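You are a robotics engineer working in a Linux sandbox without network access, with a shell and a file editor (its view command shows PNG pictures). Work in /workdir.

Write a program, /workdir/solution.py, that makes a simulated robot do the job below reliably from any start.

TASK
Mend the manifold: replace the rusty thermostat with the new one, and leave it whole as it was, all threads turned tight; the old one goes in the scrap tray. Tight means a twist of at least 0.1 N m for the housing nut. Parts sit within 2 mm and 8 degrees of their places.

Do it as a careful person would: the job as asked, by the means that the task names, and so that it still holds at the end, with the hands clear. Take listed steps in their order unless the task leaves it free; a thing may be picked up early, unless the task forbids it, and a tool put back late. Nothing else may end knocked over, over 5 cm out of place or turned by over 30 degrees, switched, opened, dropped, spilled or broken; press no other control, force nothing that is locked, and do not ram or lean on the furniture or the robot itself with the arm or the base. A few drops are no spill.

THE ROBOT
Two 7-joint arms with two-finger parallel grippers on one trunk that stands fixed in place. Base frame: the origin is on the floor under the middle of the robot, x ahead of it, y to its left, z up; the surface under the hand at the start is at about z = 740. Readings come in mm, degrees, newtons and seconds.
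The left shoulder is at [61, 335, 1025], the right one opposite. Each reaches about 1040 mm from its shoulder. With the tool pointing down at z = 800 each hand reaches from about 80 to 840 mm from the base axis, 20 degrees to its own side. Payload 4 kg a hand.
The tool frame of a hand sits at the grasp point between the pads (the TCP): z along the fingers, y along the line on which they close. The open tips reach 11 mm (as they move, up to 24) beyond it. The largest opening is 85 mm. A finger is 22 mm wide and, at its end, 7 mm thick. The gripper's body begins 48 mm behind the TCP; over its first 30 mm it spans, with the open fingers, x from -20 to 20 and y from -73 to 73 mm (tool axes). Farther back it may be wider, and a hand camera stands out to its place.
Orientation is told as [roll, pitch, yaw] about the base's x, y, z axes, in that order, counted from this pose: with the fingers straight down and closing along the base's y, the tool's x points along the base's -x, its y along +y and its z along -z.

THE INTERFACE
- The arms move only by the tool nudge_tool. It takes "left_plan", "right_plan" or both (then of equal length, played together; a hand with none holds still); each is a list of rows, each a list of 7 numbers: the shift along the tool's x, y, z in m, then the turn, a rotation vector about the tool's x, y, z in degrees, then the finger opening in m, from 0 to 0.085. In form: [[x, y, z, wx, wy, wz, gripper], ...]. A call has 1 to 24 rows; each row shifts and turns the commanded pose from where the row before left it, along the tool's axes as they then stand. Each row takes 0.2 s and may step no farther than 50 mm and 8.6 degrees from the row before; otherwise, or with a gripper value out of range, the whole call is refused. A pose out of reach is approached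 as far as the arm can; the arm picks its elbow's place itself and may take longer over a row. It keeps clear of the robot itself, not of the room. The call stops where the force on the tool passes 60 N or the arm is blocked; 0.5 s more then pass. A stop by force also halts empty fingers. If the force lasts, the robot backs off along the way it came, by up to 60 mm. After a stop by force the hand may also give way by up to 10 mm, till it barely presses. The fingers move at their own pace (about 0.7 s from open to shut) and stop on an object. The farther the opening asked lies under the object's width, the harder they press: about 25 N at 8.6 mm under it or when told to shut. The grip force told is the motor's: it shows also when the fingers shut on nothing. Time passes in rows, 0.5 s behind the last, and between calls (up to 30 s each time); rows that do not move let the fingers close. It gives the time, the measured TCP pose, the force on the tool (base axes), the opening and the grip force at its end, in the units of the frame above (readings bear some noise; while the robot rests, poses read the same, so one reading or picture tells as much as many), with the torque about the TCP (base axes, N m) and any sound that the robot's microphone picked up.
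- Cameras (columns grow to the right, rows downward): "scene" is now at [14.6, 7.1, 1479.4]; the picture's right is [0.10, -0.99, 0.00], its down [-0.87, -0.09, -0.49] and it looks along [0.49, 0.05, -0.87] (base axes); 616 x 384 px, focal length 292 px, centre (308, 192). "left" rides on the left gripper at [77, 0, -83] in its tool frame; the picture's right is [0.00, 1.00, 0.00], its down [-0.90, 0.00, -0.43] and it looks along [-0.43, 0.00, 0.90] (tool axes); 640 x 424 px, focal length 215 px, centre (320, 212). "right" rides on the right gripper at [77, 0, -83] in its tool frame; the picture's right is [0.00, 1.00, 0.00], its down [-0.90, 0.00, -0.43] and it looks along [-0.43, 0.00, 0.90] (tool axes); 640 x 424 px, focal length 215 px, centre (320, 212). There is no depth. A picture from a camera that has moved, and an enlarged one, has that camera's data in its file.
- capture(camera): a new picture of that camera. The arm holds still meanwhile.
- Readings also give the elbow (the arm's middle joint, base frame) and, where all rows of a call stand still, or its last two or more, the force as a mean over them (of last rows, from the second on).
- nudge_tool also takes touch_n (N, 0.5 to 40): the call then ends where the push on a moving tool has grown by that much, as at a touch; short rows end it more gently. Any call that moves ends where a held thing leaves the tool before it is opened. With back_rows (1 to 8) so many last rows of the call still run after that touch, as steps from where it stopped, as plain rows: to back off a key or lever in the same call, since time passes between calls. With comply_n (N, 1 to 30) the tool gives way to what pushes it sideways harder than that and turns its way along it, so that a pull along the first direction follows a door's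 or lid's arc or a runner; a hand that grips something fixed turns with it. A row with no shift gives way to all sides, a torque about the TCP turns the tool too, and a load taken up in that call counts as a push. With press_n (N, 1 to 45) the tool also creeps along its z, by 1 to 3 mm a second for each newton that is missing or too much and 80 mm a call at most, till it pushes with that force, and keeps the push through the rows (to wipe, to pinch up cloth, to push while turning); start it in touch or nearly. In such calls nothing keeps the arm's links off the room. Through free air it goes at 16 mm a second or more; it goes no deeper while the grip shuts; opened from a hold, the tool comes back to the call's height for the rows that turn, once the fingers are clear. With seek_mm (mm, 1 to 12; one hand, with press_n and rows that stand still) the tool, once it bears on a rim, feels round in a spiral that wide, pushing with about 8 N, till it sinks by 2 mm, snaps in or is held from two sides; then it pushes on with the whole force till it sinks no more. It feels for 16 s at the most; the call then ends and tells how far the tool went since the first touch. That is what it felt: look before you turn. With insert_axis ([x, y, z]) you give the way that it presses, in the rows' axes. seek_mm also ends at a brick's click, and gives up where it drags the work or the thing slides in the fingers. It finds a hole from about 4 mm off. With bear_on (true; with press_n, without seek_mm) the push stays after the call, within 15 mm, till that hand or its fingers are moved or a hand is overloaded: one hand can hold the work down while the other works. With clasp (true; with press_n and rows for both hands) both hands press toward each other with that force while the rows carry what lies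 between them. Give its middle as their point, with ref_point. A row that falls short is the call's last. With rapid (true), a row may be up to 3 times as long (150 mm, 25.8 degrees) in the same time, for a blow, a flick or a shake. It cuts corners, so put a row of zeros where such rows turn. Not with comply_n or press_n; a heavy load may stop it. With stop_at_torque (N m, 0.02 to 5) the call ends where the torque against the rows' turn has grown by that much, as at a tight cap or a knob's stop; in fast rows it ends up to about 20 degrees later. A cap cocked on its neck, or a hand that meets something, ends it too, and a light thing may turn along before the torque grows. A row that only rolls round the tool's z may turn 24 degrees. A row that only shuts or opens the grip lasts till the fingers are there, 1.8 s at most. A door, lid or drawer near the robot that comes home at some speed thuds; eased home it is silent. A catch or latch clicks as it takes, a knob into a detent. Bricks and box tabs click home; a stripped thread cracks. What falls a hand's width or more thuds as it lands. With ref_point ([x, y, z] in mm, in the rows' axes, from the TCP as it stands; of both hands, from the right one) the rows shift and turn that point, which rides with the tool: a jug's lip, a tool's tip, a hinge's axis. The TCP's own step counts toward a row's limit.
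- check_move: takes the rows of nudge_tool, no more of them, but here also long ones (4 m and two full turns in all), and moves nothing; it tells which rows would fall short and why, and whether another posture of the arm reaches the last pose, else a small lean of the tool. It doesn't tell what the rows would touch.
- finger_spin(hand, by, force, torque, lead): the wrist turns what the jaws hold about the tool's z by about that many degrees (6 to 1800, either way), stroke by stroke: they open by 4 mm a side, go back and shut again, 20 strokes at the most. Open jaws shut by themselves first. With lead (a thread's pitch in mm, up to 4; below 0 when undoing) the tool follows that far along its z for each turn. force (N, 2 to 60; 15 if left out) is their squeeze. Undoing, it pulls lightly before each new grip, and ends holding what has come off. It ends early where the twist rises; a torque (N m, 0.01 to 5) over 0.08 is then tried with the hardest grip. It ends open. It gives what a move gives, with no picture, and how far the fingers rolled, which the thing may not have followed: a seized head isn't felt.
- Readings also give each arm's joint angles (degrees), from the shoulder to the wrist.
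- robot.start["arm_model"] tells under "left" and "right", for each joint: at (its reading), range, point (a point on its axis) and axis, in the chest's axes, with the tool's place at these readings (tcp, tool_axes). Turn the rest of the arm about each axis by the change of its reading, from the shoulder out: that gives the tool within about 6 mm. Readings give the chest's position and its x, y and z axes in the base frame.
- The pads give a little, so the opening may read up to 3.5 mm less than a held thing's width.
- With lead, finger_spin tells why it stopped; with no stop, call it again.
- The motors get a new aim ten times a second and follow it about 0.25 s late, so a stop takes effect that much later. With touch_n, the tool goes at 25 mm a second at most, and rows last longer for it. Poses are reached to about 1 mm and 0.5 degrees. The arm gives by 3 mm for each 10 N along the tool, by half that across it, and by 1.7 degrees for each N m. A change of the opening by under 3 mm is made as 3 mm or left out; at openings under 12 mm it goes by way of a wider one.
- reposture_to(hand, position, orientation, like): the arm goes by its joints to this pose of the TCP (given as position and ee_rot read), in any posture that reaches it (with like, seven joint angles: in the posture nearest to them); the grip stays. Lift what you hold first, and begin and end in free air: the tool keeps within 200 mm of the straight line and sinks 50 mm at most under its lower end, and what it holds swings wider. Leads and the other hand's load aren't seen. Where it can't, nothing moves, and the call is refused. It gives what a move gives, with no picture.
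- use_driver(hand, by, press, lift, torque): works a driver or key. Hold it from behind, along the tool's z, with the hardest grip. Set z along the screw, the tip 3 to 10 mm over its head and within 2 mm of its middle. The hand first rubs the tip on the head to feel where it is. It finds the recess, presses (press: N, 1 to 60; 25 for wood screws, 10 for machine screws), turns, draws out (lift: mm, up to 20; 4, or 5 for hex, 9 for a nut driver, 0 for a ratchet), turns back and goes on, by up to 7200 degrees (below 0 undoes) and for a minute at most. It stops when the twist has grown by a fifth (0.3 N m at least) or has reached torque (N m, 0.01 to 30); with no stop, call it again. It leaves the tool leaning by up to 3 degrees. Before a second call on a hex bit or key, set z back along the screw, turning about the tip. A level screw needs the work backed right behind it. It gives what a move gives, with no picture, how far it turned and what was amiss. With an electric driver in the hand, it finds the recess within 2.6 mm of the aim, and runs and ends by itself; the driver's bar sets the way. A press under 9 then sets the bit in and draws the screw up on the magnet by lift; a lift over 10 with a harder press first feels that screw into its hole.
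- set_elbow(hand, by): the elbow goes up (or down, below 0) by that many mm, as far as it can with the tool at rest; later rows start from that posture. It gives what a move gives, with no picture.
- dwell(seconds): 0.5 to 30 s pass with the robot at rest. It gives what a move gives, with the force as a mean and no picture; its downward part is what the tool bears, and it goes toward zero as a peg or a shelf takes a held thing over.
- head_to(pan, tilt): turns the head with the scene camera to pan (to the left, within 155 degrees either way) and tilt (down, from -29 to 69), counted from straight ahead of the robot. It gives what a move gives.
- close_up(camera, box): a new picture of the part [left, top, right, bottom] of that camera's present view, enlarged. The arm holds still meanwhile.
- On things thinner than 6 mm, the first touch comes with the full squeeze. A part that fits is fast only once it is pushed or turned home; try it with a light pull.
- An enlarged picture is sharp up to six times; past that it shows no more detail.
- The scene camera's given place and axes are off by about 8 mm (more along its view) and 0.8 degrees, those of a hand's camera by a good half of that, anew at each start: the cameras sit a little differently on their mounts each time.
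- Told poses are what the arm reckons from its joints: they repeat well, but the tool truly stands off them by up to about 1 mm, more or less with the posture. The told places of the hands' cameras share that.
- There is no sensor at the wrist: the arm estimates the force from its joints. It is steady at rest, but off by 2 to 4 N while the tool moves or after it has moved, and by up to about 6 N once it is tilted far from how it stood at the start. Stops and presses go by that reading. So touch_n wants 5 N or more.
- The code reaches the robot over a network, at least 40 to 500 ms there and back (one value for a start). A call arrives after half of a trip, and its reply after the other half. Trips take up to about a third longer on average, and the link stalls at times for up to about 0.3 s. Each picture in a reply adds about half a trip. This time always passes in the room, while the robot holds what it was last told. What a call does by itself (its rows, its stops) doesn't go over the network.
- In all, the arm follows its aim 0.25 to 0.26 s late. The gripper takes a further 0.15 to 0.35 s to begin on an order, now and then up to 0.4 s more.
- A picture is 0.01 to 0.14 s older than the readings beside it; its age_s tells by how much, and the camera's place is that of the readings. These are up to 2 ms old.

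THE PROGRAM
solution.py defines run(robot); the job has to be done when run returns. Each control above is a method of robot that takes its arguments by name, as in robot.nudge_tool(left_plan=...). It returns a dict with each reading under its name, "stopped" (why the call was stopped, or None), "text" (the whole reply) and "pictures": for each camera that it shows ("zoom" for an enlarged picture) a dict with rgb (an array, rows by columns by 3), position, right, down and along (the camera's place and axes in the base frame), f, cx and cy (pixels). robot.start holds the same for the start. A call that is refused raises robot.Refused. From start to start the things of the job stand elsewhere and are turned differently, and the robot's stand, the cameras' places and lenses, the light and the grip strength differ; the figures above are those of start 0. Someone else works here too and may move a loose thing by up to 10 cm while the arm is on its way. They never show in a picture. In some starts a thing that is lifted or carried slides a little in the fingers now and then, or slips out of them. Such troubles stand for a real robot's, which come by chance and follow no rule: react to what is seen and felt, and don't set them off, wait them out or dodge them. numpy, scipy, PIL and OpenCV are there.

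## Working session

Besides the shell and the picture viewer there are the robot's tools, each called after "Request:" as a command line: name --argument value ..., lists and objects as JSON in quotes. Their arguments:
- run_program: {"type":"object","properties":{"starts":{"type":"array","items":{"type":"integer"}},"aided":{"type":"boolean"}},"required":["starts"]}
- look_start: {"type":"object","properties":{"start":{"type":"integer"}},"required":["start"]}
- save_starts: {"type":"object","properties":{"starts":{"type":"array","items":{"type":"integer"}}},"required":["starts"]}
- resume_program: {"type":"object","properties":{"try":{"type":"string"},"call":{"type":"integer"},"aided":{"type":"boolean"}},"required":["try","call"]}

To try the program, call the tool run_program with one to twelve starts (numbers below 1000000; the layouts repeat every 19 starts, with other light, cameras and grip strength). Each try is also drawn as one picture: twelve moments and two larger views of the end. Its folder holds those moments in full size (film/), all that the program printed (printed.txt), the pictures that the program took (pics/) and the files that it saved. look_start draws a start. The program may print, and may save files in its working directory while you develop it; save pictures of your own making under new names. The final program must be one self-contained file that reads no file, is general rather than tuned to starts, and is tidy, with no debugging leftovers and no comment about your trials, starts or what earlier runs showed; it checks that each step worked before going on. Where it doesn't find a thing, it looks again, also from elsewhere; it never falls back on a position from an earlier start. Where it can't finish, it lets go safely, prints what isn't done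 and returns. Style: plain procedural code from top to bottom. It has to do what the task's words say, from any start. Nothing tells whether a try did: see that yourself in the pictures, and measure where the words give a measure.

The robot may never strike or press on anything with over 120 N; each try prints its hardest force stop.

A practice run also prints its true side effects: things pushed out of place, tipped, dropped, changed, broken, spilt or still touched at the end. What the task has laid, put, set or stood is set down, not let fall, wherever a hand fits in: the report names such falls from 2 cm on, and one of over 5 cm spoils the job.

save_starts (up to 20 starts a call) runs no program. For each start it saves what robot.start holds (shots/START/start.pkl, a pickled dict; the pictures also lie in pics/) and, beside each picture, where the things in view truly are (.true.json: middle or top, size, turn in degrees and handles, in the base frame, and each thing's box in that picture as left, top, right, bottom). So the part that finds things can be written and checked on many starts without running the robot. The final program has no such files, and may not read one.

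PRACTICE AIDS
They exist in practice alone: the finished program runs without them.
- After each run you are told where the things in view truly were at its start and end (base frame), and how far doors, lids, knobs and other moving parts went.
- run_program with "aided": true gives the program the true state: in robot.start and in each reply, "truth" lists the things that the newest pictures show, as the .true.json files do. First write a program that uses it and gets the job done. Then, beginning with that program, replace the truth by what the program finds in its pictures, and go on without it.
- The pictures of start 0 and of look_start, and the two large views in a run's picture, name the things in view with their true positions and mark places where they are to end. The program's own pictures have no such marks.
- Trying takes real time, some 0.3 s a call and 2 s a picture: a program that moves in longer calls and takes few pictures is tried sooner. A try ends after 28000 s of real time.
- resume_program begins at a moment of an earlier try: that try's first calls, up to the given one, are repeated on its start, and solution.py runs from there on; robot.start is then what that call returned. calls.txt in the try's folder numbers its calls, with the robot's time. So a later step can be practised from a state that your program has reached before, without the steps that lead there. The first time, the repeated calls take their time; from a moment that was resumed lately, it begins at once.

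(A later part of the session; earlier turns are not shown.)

```bash
cd /workdir && sed -n 320,600p src/c_job.py
```

```text
    log(hand, "pull", tool_pose(hand)[0][2] - before)  #DEV
    return tool_pose(hand)[0][2] - before > 1.7


def unscrew(hand, seat, part, nut):
    """Turn a nut off its stud and keep it in the jaws."""
    middle = stroke_middle(hand, seat, nut[0])
    place, _ = grip_nut(hand, nut, middle, 1)
    for rise in np.arange(max(rise_of(nut), 0), THREAD + 2.5, PITCH / 6):
        stroke = [downward(place, middle + 30)]
        if rise > THREAD - 1.5:
            if yields(hand, middle + 30):
                hold(hand, part, (tool_pose(hand)[0] - UP * NUT["grip"], spin(middle + 30)))
                return move(hand, raised(STATE["aim"][hand], 15), step=4)
            stroke = []
        place = place + UP * PITCH / 6
        move(hand, *stroke, 20, downward(place, middle - 30), 0)
        check_nut_grip(hand)
    raise Trouble(f"the {part['name']} does not come off")


def start_nut(hand, seat, x):
    """Set the held nut on its stud and turn it till a pull shows that its thread has caught."""
    stud = stud_at(x)
    middle = stroke_middle(hand, seat, stud)
    rotation = upright(spin(middle + 30) @ FINGERS_DOWN @ STATE["load"][hand]["pose"][1])
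    for doubt in (0, 0, -1.5, 1.5, -3):
        goal, view = bring_over(hand, stud + UP * (LUG + THREAD), [rotation], 24)
        score, (tip, _) = max((refine(STUD_SHAPE, [view], (stud, seat[1]), [shift, shift, 0], 0) for shift in (0.5, 2)), key=lambda f: f[0])
        log(hand, "stud", score, tip - stud)  #DEV
        if score < 0.3:
            break
        place = at_height(tip, goal[0][2]) + unit(view["at"] - tip) * [doubt, doubt, 0] * 2
        lower(hand, (place, rotation), 2)
        nut = load_pose(hand)[0]
        move(hand, compose((nut, spin(-60)), compose((-nut, np.eye(3)), STATE["aim"][hand])), step=1)
        seated, before = STATE["aim"][hand], tool_pose(hand)[0][2]
        move(hand, raised(seated, 4.5))
        log(hand, "tug", tool_pose(hand)[0][2] - before)  #DEV
        if tool_pose(hand)[0][2] - before < 1.2:
            move(hand, seated)
            return let_go(hand, 20, 58)
        move(hand, raised(seated, 25), step=6)
    raise Trouble("the nut has not caught its thread")


def run_down(hand, seat, nut):
    """Screw a nut down, stroke by stroke, till it begins to lever the shut jaws apart."""
    middle = stroke_middle(hand, seat, nut[0])
    place, yaw = grip_nut(hand, nut, middle, -1)
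    flats = min(width(hand), 13.0)
    while place[2] > SEAT_Z + LUG + NUT["grip"] - 1.2 and width(hand) < flats + 0.8:
        new_grip = []
        if yaw < middle - 28:
            yaw = middle + 30
            new_grip = [20, downward(place, yaw), 0]
        by = min(30, yaw - middle + 30)
        yaw, place = yaw - by, place - UP * PITCH * by / 360
        move(hand, *new_grip, downward(place, yaw))
        check_nut_grip(hand)
    log(hand, "down", place[2] - NUT["grip"])  #DEV
    let_go(hand, 19, 58)


def is_tight(hand, seat, nut):
    """Twist a nut till it levers the jaws apart, which takes their squeeze times the length of a flat. Tells whether it bore that."""
    middle = stroke_middle(hand, seat, nut[0])
    place, yaw = grip_nut(hand, nut, middle, -1)
    flats, twist = min(width(hand), 13.0), 0.0
    trace = [(0, width(hand), STATE["reading"][hand + "_moment"][2])]  #DEV
    for by in range(4, 32, 4):
        move(hand, downward(place, yaw - by))
        trace.append((by, width(hand), STATE["reading"][hand + "_moment"][2]))  #DEV
        if width(hand) > flats + 1.0:
            twist = STATE["reading"][hand + "_grip_force"] * 0.0075
            break
    move(hand, 19)  #DEV
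    log(hand, "twist", twist, trace, STATE["reading"][hand + "_moment"][2])  #DEV
    let_go(hand, 19, 58)
    return twist > 0.1


# ---------------------------------------------------------------- the steps
# Each step looks at how things stand, takes the work further, and tells whether it has found it done.

def calibrate(hand):
    """Learn how this hand's camera sits on it, from the housing on the manifold."""
    for place in likely_places(hand, is_dark_green, TABLE + 25, 70, STATE["near"].get("manifold")):
        yaw, place = easy_yaw(hand, place), at_height(place, SEAT_Z)
        hover(hand, place, yaw, CLEAR + 60)
        pictures = [close_up(hand, place + UP * 30, 100)]
        view = view_of(pictures[0])
        score, pose = search(HOUSING_SHAPE, [view], along_sight(view, place, SEAT_Z + np.array([-8, 0, 8])), 50, lean=1)
        log(hand, "first", fit=(score, pose))  #DEV
        if score < HOUSING["fit"]:
            continue
        place = STATE["near"]["manifold"] = at_height(pose[0], SEAT_Z)
        for by, shift in ((-80, 0), (0, spin(yaw)[:, 1] * 45), (80, 0)):
            hover(hand, place + shift, yaw + by)
            pictures.append(close_up(hand, place + UP * 30, 70))
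            STATE["table"].append(wide_view(hand))
        error, pose = mount_error(pictures, np.zeros(6), (place, upright(pose[1])))
        scores = [match(HOUSING_SHAPE, [view_of(picture, error)], pose[0][None], pose[1][None], 0.3)[0] for picture in pictures]
        log(hand, "calibrated", error, np.array(scores), fit=(min(scores), pose), part=HOUSING)  #DEV
        STATE["error"][hand], STATE["seat"] = error, pose
        return min(scores) > HOUSING["fit"]
    raise Trouble("the manifold is nowhere to be seen")


def set_aside(hand, part):
    if not STATE["load"][hand]:
        pose = locate(hand, part)
        if tilt_of(pose[1][:, 2]) < 10 and pose[0][2] < TABLE + 6:
            return True
        fetch(hand, part, pose)
    park(hand)
    return False


def take_off_nut(hand, x):
    if not STATE["load"][hand] and NUTS[x]["name"] not in STATE["near"]:
        seat = find_seat(hand)
        nut = nut_on_stud(hand, seat, x)
        if nut is None:
            raise Trouble(f"the {NUTS[x]['name']} is not to be seen on its stud")
        unscrew(hand, seat, NUTS[x], nut)
    return set_aside(hand, NUTS[x])


def take_off_housing(hand):
    if not STATE["load"][hand] and HOUSING["name"] not in STATE["near"]:
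        grasp_top(hand, HOUSING, find_seat(hand))
    return set_aside(hand, HOUSING)


def scrap_rusty(hand):
    name = RUSTY["name"]
    if name not in STATE["near"]:
        STATE["near"][name] = find_seat(hand)[0]
    tray = find_tray(hand)
    if not STATE["load"][hand]:
        pose = locate(hand, RUSTY)
        if apart(pose[0], tray) < 45 and pose[0][2] < TABLE + 38 and name not in STATE["dropped"]:
            return True
        STATE["dropped"].discard(name)
        fetch(hand, RUSTY, pose)
    set_down(hand, at_height(tray, TABLE + 4), twins(np.eye(3), 30), RUSTY["opening"])
    return False


def put_on_seat(hand, part, depth, entry):
    """Fit the new thermostat into its recess, or the housing over its studs."""
    if not STATE["load"][hand]:
        pose, seat = locate(hand, part), STATE["seat"]
        askew = abs(wrap(bearing(pose[1][:, 0]) - bearing(seat[1][:, 0]), 180))
        log(hand, "sits", pose[0] - seat[0] + UP * depth, askew)  #DEV
        if apart(pose[0], seat[0]) < 2 and pose[0][2] < SEAT_Z - depth + 1.5 and tilt_of(pose[1][:, 2]) < 2 and askew < 4:
            return True
        fetch(hand, part, pose)
    seat = find_seat(hand)
    goal, _ = bring_over(hand, seat[0] - UP * depth, [seat[1]] if part is HOUSING else twins(seat[1], 180), entry + 22)
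    if abs(lower(hand, goal, entry)) > 2:
        lift_off(hand, f"the {part['name']} has not gone home")
    let_go(hand, part["opening"])
    return False


def put_on_nut(hand, x):
    if not STATE["load"][hand]:
        seat = find_seat(hand)
        nut = nut_on_stud(hand, seat, x)
        if nut is not None:
            if rise_of(nut) < 1.2:
                return True
            run_down(hand, seat, nut)
            return False
        fetch(hand, NUTS[x], locate(hand, NUTS[x]))
    else:
        find_seat(hand)
    start_nut(hand, STATE["seat"], x)
    return False


def tighten_nut(hand, x):
    seat = find_seat(hand)
    nut = nut_on_stud(hand, seat, x)
    if nut is None:
        raise Trouble(f"the {NUTS[x]['name']} is not on its stud")
    return is_tight(hand, seat, nut) and rise_of(nut) < 1.2


STEPS = [
    ("get the left hand's bearings", "left", calibrate, ()),
    ("get the right hand's bearings", "right", calibrate, ()),
    ("take off the first nut", "right", take_off_nut, (STUDS[0],)),
    ("take off the second nut", "right", take_off_nut, (STUDS[1],)),
    ("take off the housing", "right", take_off_housing, ()),
    ("put the rusty thermostat in the scrap tray", "right", scrap_rusty, ()),
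    ("fit the new thermostat", "left", put_on_seat, (NEW, 3, 3)),
    ("put the housing back", "right", put_on_seat, (HOUSING, 0, 20)),
    ("put the first nut back", "right", put_on_nut, (STUDS[0],)),
    ("put the second nut back", "right", put_on_nut, (STUDS[1],)),
    ("tighten the first nut", "right", tighten_nut, (STUDS[0],)),
    ("tighten the second nut", "right", tighten_nut, (STUDS[1],)),
    ("see that the rusty thermostat is still in the tray", "right", scrap_rusty, ()),
]


# ---------------------------------------------------------------- the job

def begin(robot):
    """Take stock of the arms and of what the first pictures show."""
    STATE.update(robot=robot, reading=dict(robot.start), aim={}, jaws={}, load={}, error={}, lens={}, near={},
                 dropped=set(), misses=0)
    pictures = robot.start["pictures"]
    views = STATE["table"] = [view_of(pictures["scene"])]
    for hand in SIDE:
        place, rotation = STATE["aim"][hand] = tool_pose(hand)
        STATE["jaws"][hand], STATE["load"][hand], STATE["error"][hand] = 85, None, np.zeros(6)
        view = hand_view(hand, pictures[hand])
        STATE["lens"][hand] = dict(view, at=(view["at"] - place) @ rotation, axes=rotation.T @ view["axes"])
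        views.append(view)
    for name, colour, height, radius in (("manifold", is_dark_green, 25, 70), ("tray", is_red, 10, 55), (NEW["name"], is_steel, 30, 22)):
        STATE["near"].update({name: place for place in patches(views, colour, TABLE + height, radius, 1)})
    spare = STATE["near"].get(NEW["name"])
    cups = [] if spare is None else [cup for cup in patches(views, is_brown, TABLE + 35, 14) if apart(cup, spare) < 130]
    STATE["taken"] = [(cup, 80) for cup in cups]


def back_off(hand):
    """After trouble: free the fingers of whatever they don't carry, and rise."""
    if not STATE["load"][hand] and STATE["jaws"][hand] == 0:
        move(hand, min(width(hand) + 7, 85))
    place, rotation = STATE["aim"][hand]
    if place[2] < CLEAR:
        move(hand, (at_height(place, CLEAR), rotation), step=12)


def work(hand, step, arguments):
    """Repeat a step till it finds its work done."""
    troubled = False
    for _ in range(10):
        try:
            if troubled:
                back_off(hand)
            if hand != STATE.get("working"):
                for each in SIDE:
                    go_home(each)
                STATE["working"] = hand
            if step(hand, *arguments):
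                return True
            troubled = False
        except Trouble as trouble:
            print("Trouble:", trouble)
            log(hand, "TROUBLE", str(trouble))  #DEV
            troubled = True
    return False


def withdraw(hand):
    """Set down what the hand still holds and take it out of the way."""
    if STATE["load"][hand]:
        park(hand)
    go_home(hand)
    return True


def run(robot):
    begin(robot)
    for number, (what, hand, step, arguments) in enumerate(STEPS):
        log(hand, "STEP", what)  #DEV
        if not work(hand, step, arguments):
            print("Not done:", "; ".join(left[0] for left in STEPS[number:]))
            break
    else:
        print("Done: the new thermostat is in, both nuts are tight and the rusty one is in the scrap tray.")
    work(STATE.get("working", "right"), withdraw, ())
```

Request:
run_program --starts '[0,3,8,9,1,11,16,18]' --aided true

```text
start 0: the program ran to its end; ended at 1246 s after 617 calls; force stops 0; side effects: none; picture: runs/019_start0/film.png
truly, at the start (base frame, mm): water manifold middle [436.0, -94.0, 785.0], turned -57.0 degrees; thermostat middle [384.0, 294.0, 762.0], turned -149.0 degrees; thermostat housing middle [442.0, -90.0, 845.0], turned -57.0 degrees; housing nut middle [416.0, -51.0, 827.0], turned -57.0 degrees; housing nut middle [468.0, -129.0, 827.0], turned -57.0 degrees; scrap tray top [461.0, -308.0, 744.0], turned -92.0 degrees; spare part board middle [462.0, 241.0, 760.0], turned -56.0 degrees; thermostat leaflet middle [699.0, -4.0, 873.0], turned -80.0 degrees; scrap tray middle [461.0, -308.0, 754.0], turned -92.0 degrees
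truly, at the end (base frame, mm): water manifold middle [436.0, -94.0, 785.0], turned -57.0 degrees; thermostat housing middle [443.0, -90.0, 845.0], turned -57.0 degrees; housing nut middle [416.0, -51.0, 827.0], turned -72.0 degrees; housing nut middle [468.0, -129.0, 827.0], turned 106.0 degrees; rusty thermostat middle [462.0, -306.0, 768.0], turned -60.0 degrees; scrap tray top [461.0, -308.0, 744.0], turned -92.0 degrees; scrap tray middle [461.0, -308.0, 754.0], turned -92.0 degrees; red plug middle [487.0, 567.0, 748.0], turned 0.0 degrees; spare part board middle [462.0, 241.0, 760.0], turned -56.0 degrees; red plug middle [522.0, 602.0, 748.0], turned 0.0 degrees; red plug middle [557.0, 572.0, 748.0], turned 0.0 degrees; red plug middle [592.0, 607.0, 748.0], turned 0.0 degrees; orange t-shirt middle [438.0, -720.0, 751.0], its own corners (two of the hem, then the upper outer ends) [[596.0, -674.0, 748.0], [596.0, -766.0, 750.0], [493.0, -820.0, 750.0], [493.0, -619.0, 750.0]], the middle of its top edge [621.0, -719.0, 742.0], 29% lying open; black plug middle [627.0, 617.0, 748.0], turned 0.0 degrees
Done: the new thermostat is in, both nuts are tight and the rusty one is in the scrap tray.

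start 3: the program ran to its end; ended at 1044 s after 562 calls; force stops 0; side effects: none; picture: runs/019_start3/film.png
truly, at the start (base frame, mm): water manifold middle [368.0, -96.0, 785.0], turned -92.0 degrees; thermostat middle [391.0, 247.0, 774.0], turned -122.0 degrees; thermostat housing middle [375.0, -96.0, 845.0], turned -92.0 degrees; housing nut middle [377.0, -49.0, 827.0], turned -92.0 degrees; housing nut middle [374.0, -143.0, 827.0], turned -92.0 degrees; scrap tray top [410.0, -349.0, 744.0], turned -99.0 degrees; thermostat leaflet middle [631.0, -64.0, 873.0], turned -80.0 degrees; scrap tray middle [410.0, -349.0, 754.0], turned -99.0 degrees; spare part board middle [365.0, 280.0, 760.0], turned -84.0 degrees
truly, at the end (base frame, mm): water manifold middle [368.0, -95.0, 785.0], turned -92.0 degrees; thermostat housing middle [375.0, -95.0, 845.0], turned -92.0 degrees; housing nut middle [377.0, -49.0, 827.0], turned -51.0 degrees; housing nut middle [373.0, -143.0, 827.0], turned 68.0 degrees; rusty thermostat middle [410.0, -348.0, 768.0], turned -150.0 degrees; scrap tray top [410.0, -349.0, 744.0], turned -99.0 degrees; scrap tray middle [410.0, -349.0, 754.0], turned -99.0 degrees; red plug middle [437.0, 567.0, 748.0], turned 0.0 degrees; spare part board middle [365.0, 280.0, 760.0], turned -84.0 degrees; red plug middle [507.0, 572.0, 748.0], turned 0.0 degrees; red plug middle [472.0, 602.0, 748.0], turned 0.0 degrees; red plug middle [542.0, 607.0, 748.0], turned 0.0 degrees; black plug middle [577.0, 617.0, 748.0], turned 0.0 degrees; orange t-shirt middle [388.0, -720.0, 751.0], its own corners (two of the hem, then the upper outer ends) [[546.0, -674.0, 748.0], [546.0, -766.0, 750.0], [443.0, -820.0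, 750.0], [443.0, -619.0, 750.0]], the middle of its top edge [571.0, -719.0, 742.0], 29% lying open
Done: the new thermostat is in, both nuts are tight and the rusty one is in the scrap tray.

start 8: the program ran to its end; ended at 1287 s after 659 calls; force stops 0; side effects: none; picture: runs/019_start8/film.png
truly, at the start (base frame, mm): water manifold middle [311.0, 106.0, 785.0], turned -83.0 degrees; thermostat middle [480.0, 344.0, 763.0], turned -164.0 degrees; thermostat housing middle [318.0, 107.0, 845.0], turned -83.0 degrees; housing nut middle [312.0, 153.0, 827.0], turned -83.0 degrees; housing nut middle [324.0, 60.0, 827.0], turned -83.0 degrees; rusty thermostat middle [318.0, 107.0, 805.0], turned -83.0 degrees; scrap tray top [382.0, -242.0, 744.0], turned -86.0 degrees; thermostat leaflet middle [623.0, 85.0, 873.0], turned -81.0 degrees; spare part board middle [393.0, 358.0, 760.0], turned -92.0 degrees; scrap tray middle [382.0, -242.0, 754.0], turned -86.0 degrees
truly, at the end (base frame, mm): water manifold middle [310.0, 106.0, 785.0], turned -83.0 degrees; thermostat housing middle [317.0, 107.0, 845.0], turned -82.0 degrees; housing nut middle [312.0, 154.0, 827.0], turned 17.0 degrees; housing nut middle [324.0, 60.0, 827.0], turned 15.0 degrees; rusty thermostat middle [381.0, -242.0, 768.0], turned -120.0 degrees; scrap tray top [382.0, -242.0, 744.0], turned -86.0 degrees; spare part board middle [393.0, 358.0, 760.0], turned -92.0 degrees; orange t-shirt middle [388.0, -620.0, 751.0], its own corners (two of the hem, then the upper outer ends) [[546.0, -574.0, 748.0], [546.0, -666.0, 750.0], [443.0, -720.0, 750.0], [443.0, -519.0, 750.0]], the middle of its top edge [571.0, -619.0, 742.0], 29% lying open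; scrap tray middle [382.0, -242.0, 754.0], turned -86.0 degrees; red plug middle [437.0, 667.0, 748.0], turned 0.0 degrees; red plug middle [507.0, 672.0, 748.0], turned 0.0 degrees; red plug middle [472.0, 702.0, 748.0], turned 0.0 degrees
Trouble: the jaws missed the first nut
Trouble: the second nut is no longer where it was
Done: the new thermostat is in, both nuts are tight and the rusty one is in the scrap tray.

start 9: the program ran to its end; ended at 1380 s after 600 calls; force stops 0; side effects: none; picture: runs/019_start9/film.png
truly, at the start (base frame, mm): water manifold middle [474.0, 12.0, 785.0], turned -86.0 degrees; thermostat middle [491.0, 391.0, 765.0], turned -28.0 degrees; thermostat housing middle [482.0, 13.0, 845.0], turned -86.0 degrees; housing nut middle [479.0, 59.0, 827.0], turned -86.0 degrees; housing nut middle [484.0, -34.0, 827.0], turned -86.0 degrees; scrap tray top [487.0, -195.0, 744.0], turned -76.0 degrees; spare part board middle [467.0, 330.0, 760.0], turned -125.0 degrees; scrap tray middle [487.0, -195.0, 754.0], turned -76.0 degrees; thermostat leaflet middle [727.0, 57.0, 873.0], turned -100.0 degrees
truly, at the end (base frame, mm): water manifold middle [474.0, 12.0, 785.0], turned -86.0 degrees; thermostat housing middle [481.0, 13.0, 845.0], turned -87.0 degrees; housing nut middle [479.0, 60.0, 827.0], turned -87.0 degrees; housing nut middle [484.0, -34.0, 827.0], turned 7.0 degrees; rusty thermostat middle [486.0, -193.0, 768.0], turned -90.0 degrees; scrap tray top [487.0, -195.0, 744.0], turned -76.0 degrees; spare part board middle [467.0, 330.0, 760.0], turned -125.0 degrees; orange t-shirt middle [438.0, -620.0, 751.0], its own corners (two of the hem, then the upper outer ends) [[596.0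, -574.0, 748.0], [596.0, -666.0, 750.0], [493.0, -720.0, 750.0], [493.0, -519.0, 750.0]], the middle of its top edge [621.0, -619.0, 742.0], 29% lying open; red plug middle [487.0, 667.0, 748.0], turned 0.0 degrees; scrap tray middle [487.0, -195.0, 754.0], turned -76.0 degrees; red plug middle [557.0, 672.0, 748.0], turned 0.0 degrees; red plug middle [522.0, 702.0, 748.0], turned 0.0 degrees
Done: the new thermostat is in, both nuts are tight and the rusty one is in the scrap tray.

start 1: the program ran to its end; ended at 1152 s after 656 calls; force stops 1, the hardest at 60 N; side effects: none; picture: runs/019_start1/film.png
truly, at the start (base frame, mm): water manifold middle [597.0, 12.0, 785.0], turned -82.0 degrees; thermostat middle [575.0, 295.0, 773.0], turned -162.0 degrees; thermostat housing middle [605.0, 13.0, 845.0], turned -82.0 degrees; housing nut middle [598.0, 60.0, 827.0], turned -82.0 degrees; housing nut middle [611.0, -33.0, 827.0], turned -82.0 degrees; scrap tray top [543.0, -306.0, 744.0], turned -99.0 degrees; scrap tray middle [543.0, -306.0, 754.0], turned -99.0 degrees; spare part board middle [519.0, 277.0, 760.0], turned -108.0 degrees
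truly, at the end (base frame, mm): water manifold middle [597.0, 12.0, 785.0], turned -82.0 degrees; thermostat housing middle [604.0, 13.0, 845.0], turned -82.0 degrees; housing nut middle [611.0, -33.0, 827.0], turned -101.0 degrees; housing nut middle [621.0, -211.0, 745.0], turned -69.0 degrees; rusty thermostat middle [544.0, -305.0, 768.0], turned -90.0 degrees; scrap tray top [543.0, -306.0, 744.0], turned -99.0 degrees; spare part board middle [519.0, 276.0, 760.0], turned -108.0 degrees; scrap tray middle [543.0, -306.0, 754.0], turned -99.0 degrees; red plug middle [587.0, 567.0, 748.0], turned 0.0 degrees; red plug middle [622.0, 602.0, 748.0], turned 0.0 degrees; red plug middle [657.0, 572.0, 748.0], turned 0.0 degrees
Trouble: the first nut slipped out of the fingers
Trouble: the jaws missed the first nut
Trouble: the second nut is no longer where it was
Trouble: the second nut is no longer where it was
Trouble: the second nut is no longer where it was
Trouble: the second nut is no longer where it was
Trouble: the right arm did not get there (stopped in row 9 (right hand): the force on the tool passed its limit at 60 N (the readings are from after the stop); the commanded pose is now the measured one)
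Trouble: the second nut is no longer where it was
Trouble: the second nut is no longer where it was
Trouble: the second nut is no longer where it was
Trouble: the second nut is no longer where it was
Trouble: the second nut is no longer where it was
Not done: put the second nut back; tighten the first nut; tighten the second nut; see that the rusty thermostat is still in the tray

start 11: the program ran to its end; ended at 1112 s after 571 calls; force stops 0; side effects: none; picture: runs/019_start11/film.png
truly, at the start (base frame, mm): water manifold middle [429.0, -15.0, 785.0], turned -37.0 degrees; thermostat middle [401.0, 359.0, 777.0], turned -98.0 degrees; thermostat housing middle [433.0, -9.0, 845.0], turned -37.0 degrees; housing nut middle [396.0, 20.0, 827.0], turned -37.0 degrees; housing nut middle [471.0, -37.0, 827.0], turned -37.0 degrees; rusty thermostat middle [433.0, -9.0, 805.0], turned -37.0 degrees; scrap tray top [413.0, -267.0, 744.0], turned -101.0 degrees; spare part board middle [401.0, 359.0, 760.0], turned -98.0 degrees; thermostat leaflet middle [705.0, 48.0, 873.0], turned -83.0 degrees; scrap tray middle [413.0, -267.0, 754.0], turned -101.0 degrees
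truly, at the end (base frame, mm): water manifold middle [428.0, -14.0, 785.0], turned -37.0 degrees; thermostat housing middle [432.0, -8.0, 845.0], turned -37.0 degrees; housing nut middle [395.0, 20.0, 827.0], turned -52.0 degrees; housing nut middle [470.0, -36.0, 827.0], turned -130.0 degrees; rusty thermostat middle [413.0, -265.0, 768.0], turned -30.0 degrees; scrap tray top [413.0, -267.0, 744.0], turned -101.0 degrees; spare part board middle [400.0, 359.0, 760.0], turned -98.0 degrees; scrap tray middle [413.0, -267.0, 754.0], turned -101.0 degrees; orange t-shirt middle [438.0, -620.0, 751.0], its own corners (two of the hem, then the upper outer ends) [[595.0, -574.0, 748.0], [595.0, -666.0, 750.0], [493.0, -720.0, 750.0], [493.0, -519.0, 750.0]], the middle of its top edge [621.0, -620.0, 742.0], 29% lying open; red plug middle [487.0, 667.0, 748.0], turned 0.0 degrees; red plug middle [557.0, 672.0, 748.0], turned 0.0 degrees; red plug middle [522.0, 702.0, 748.0], turned 0.0 degrees
Done: the new thermostat is in, both nuts are tight and the rusty one is in the scrap tray.

start 16: the program ran to its end; ended at 1217 s after 564 calls; force stops 0; side effects: none; picture: runs/019_start16/film.png
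truly, at the start (base frame, mm): water manifold middle [359.0, -62.0, 785.0], turned -46.0 degrees; thermostat middle [413.0, 297.0, 774.0], turned -35.0 degrees; thermostat housing middle [365.0, -56.0, 845.0], turned -46.0 degrees; housing nut middle [332.0, -23.0, 827.0], turned -46.0 degrees; housing nut middle [397.0, -90.0, 827.0], turned -46.0 degrees; rusty thermostat middle [365.0, -56.0, 805.0], turned -46.0 degrees; scrap tray top [386.0, -318.0, 744.0], turned -114.0 degrees; thermostat leaflet middle [637.0, 43.0, 873.0], turned -84.0 degrees; scrap tray middle [386.0, -318.0, 754.0], turned -114.0 degrees; spare part board middle [383.0, 332.0, 760.0], turned -109.0 degrees
truly, at the end (base frame, mm): water manifold middle [359.0, -62.0, 785.0], turned -46.0 degrees; thermostat housing middle [365.0, -57.0, 845.0], turned -46.0 degrees; housing nut middle [331.0, -23.0, 827.0], turned 99.0 degrees; housing nut middle [397.0, -90.0, 827.0], turned 113.0 degrees; rusty thermostat middle [388.0, -317.0, 768.0], turned -60.0 degrees; scrap tray top [386.0, -318.0, 744.0], turned -114.0 degrees; spare part board middle [383.0, 332.0, 760.0], turned -109.0 degrees; scrap tray middle [386.0, -318.0, 754.0], turned -114.0 degrees; red plug middle [437.0, 617.0, 748.0], turned 0.0 degrees; red plug middle [507.0, 622.0, 748.0], turned 0.0 degrees; orange t-shirt middle [388.0, -670.0, 751.0], its own corners (two of the hem, then the upper outer ends) [[545.0, -624.0, 748.0], [545.0, -716.0, 750.0], [443.0, -770.0, 750.0], [443.0, -569.0, 750.0]], the middle of its top edge [571.0, -670.0, 742.0], 29% lying open; red plug middle [472.0, 652.0, 748.0], turned 0.0 degrees; red plug middle [542.0, 657.0, 748.0], turned 0.0 degrees; black plug middle [577.0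, 667.0, 748.0], turned 0.0 degrees
Done: the new thermostat is in, both nuts are tight and the rusty one is in the scrap tray.

start 18: the program ran to its end; ended at 1242 s after 608 calls; force stops 0; side effects: none; picture: runs/019_start18/film.png
truly, at the start (base frame, mm): water manifold middle [467.0, -24.0, 785.0], turned -86.0 degrees; thermostat middle [484.0, 414.0, 765.0], turned -77.0 degrees; thermostat housing middle [475.0, -23.0, 845.0], turned -86.0 degrees; housing nut middle [472.0, 24.0, 827.0], turned -86.0 degrees; housing nut middle [478.0, -70.0, 827.0], turned -86.0 degrees; scrap tray top [456.0, -219.0, 744.0], turned -90.0 degrees; scrap tray middle [456.0, -219.0, 754.0], turned -90.0 degrees; spare part board middle [426.0, 386.0, 760.0], turned -72.0 degrees; thermostat leaflet middle [725.0, 38.0, 873.0], turned -105.0 degrees
truly, at the end (base frame, mm): water manifold middle [468.0, -24.0, 785.0], turned -86.0 degrees; thermostat housing middle [475.0, -23.0, 845.0], turned -86.0 degrees; housing nut middle [472.0, 24.0, 827.0], turned 17.0 degrees; housing nut middle [478.0, -70.0, 827.0], turned 15.0 degrees; rusty thermostat middle [455.0, -218.0, 768.0], turned -90.0 degrees; scrap tray top [456.0, -219.0, 744.0], turned -90.0 degrees; spare part board middle [426.0, 386.0, 760.0], turned -72.0 degrees; orange t-shirt middle [438.0, -620.0, 751.0], its own corners (two of the hem, then the upper outer ends) [[596.0, -574.0, 748.0], [596.0, -666.0, 750.0], [493.0, -720.0, 750.0], [493.0, -519.0, 750.0]], the middle of its top edge [621.0, -619.0, 742.0], 29% lying open; scrap tray middle [456.0, -219.0, 754.0], turned -90.0 degrees; red plug middle [487.0, 667.0, 748.0], turned 0.0 degrees; red plug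 middle [557.0, 672.0, 748.0], turned 0.0 degrees; red plug middle [522.0, 702.0, 748.0], turned 0.0 degrees
Trouble: the housing slipped out of the fingers
Done: the new thermostat is in, both nuts are tight and the rusty one is in the scrap tray.
```

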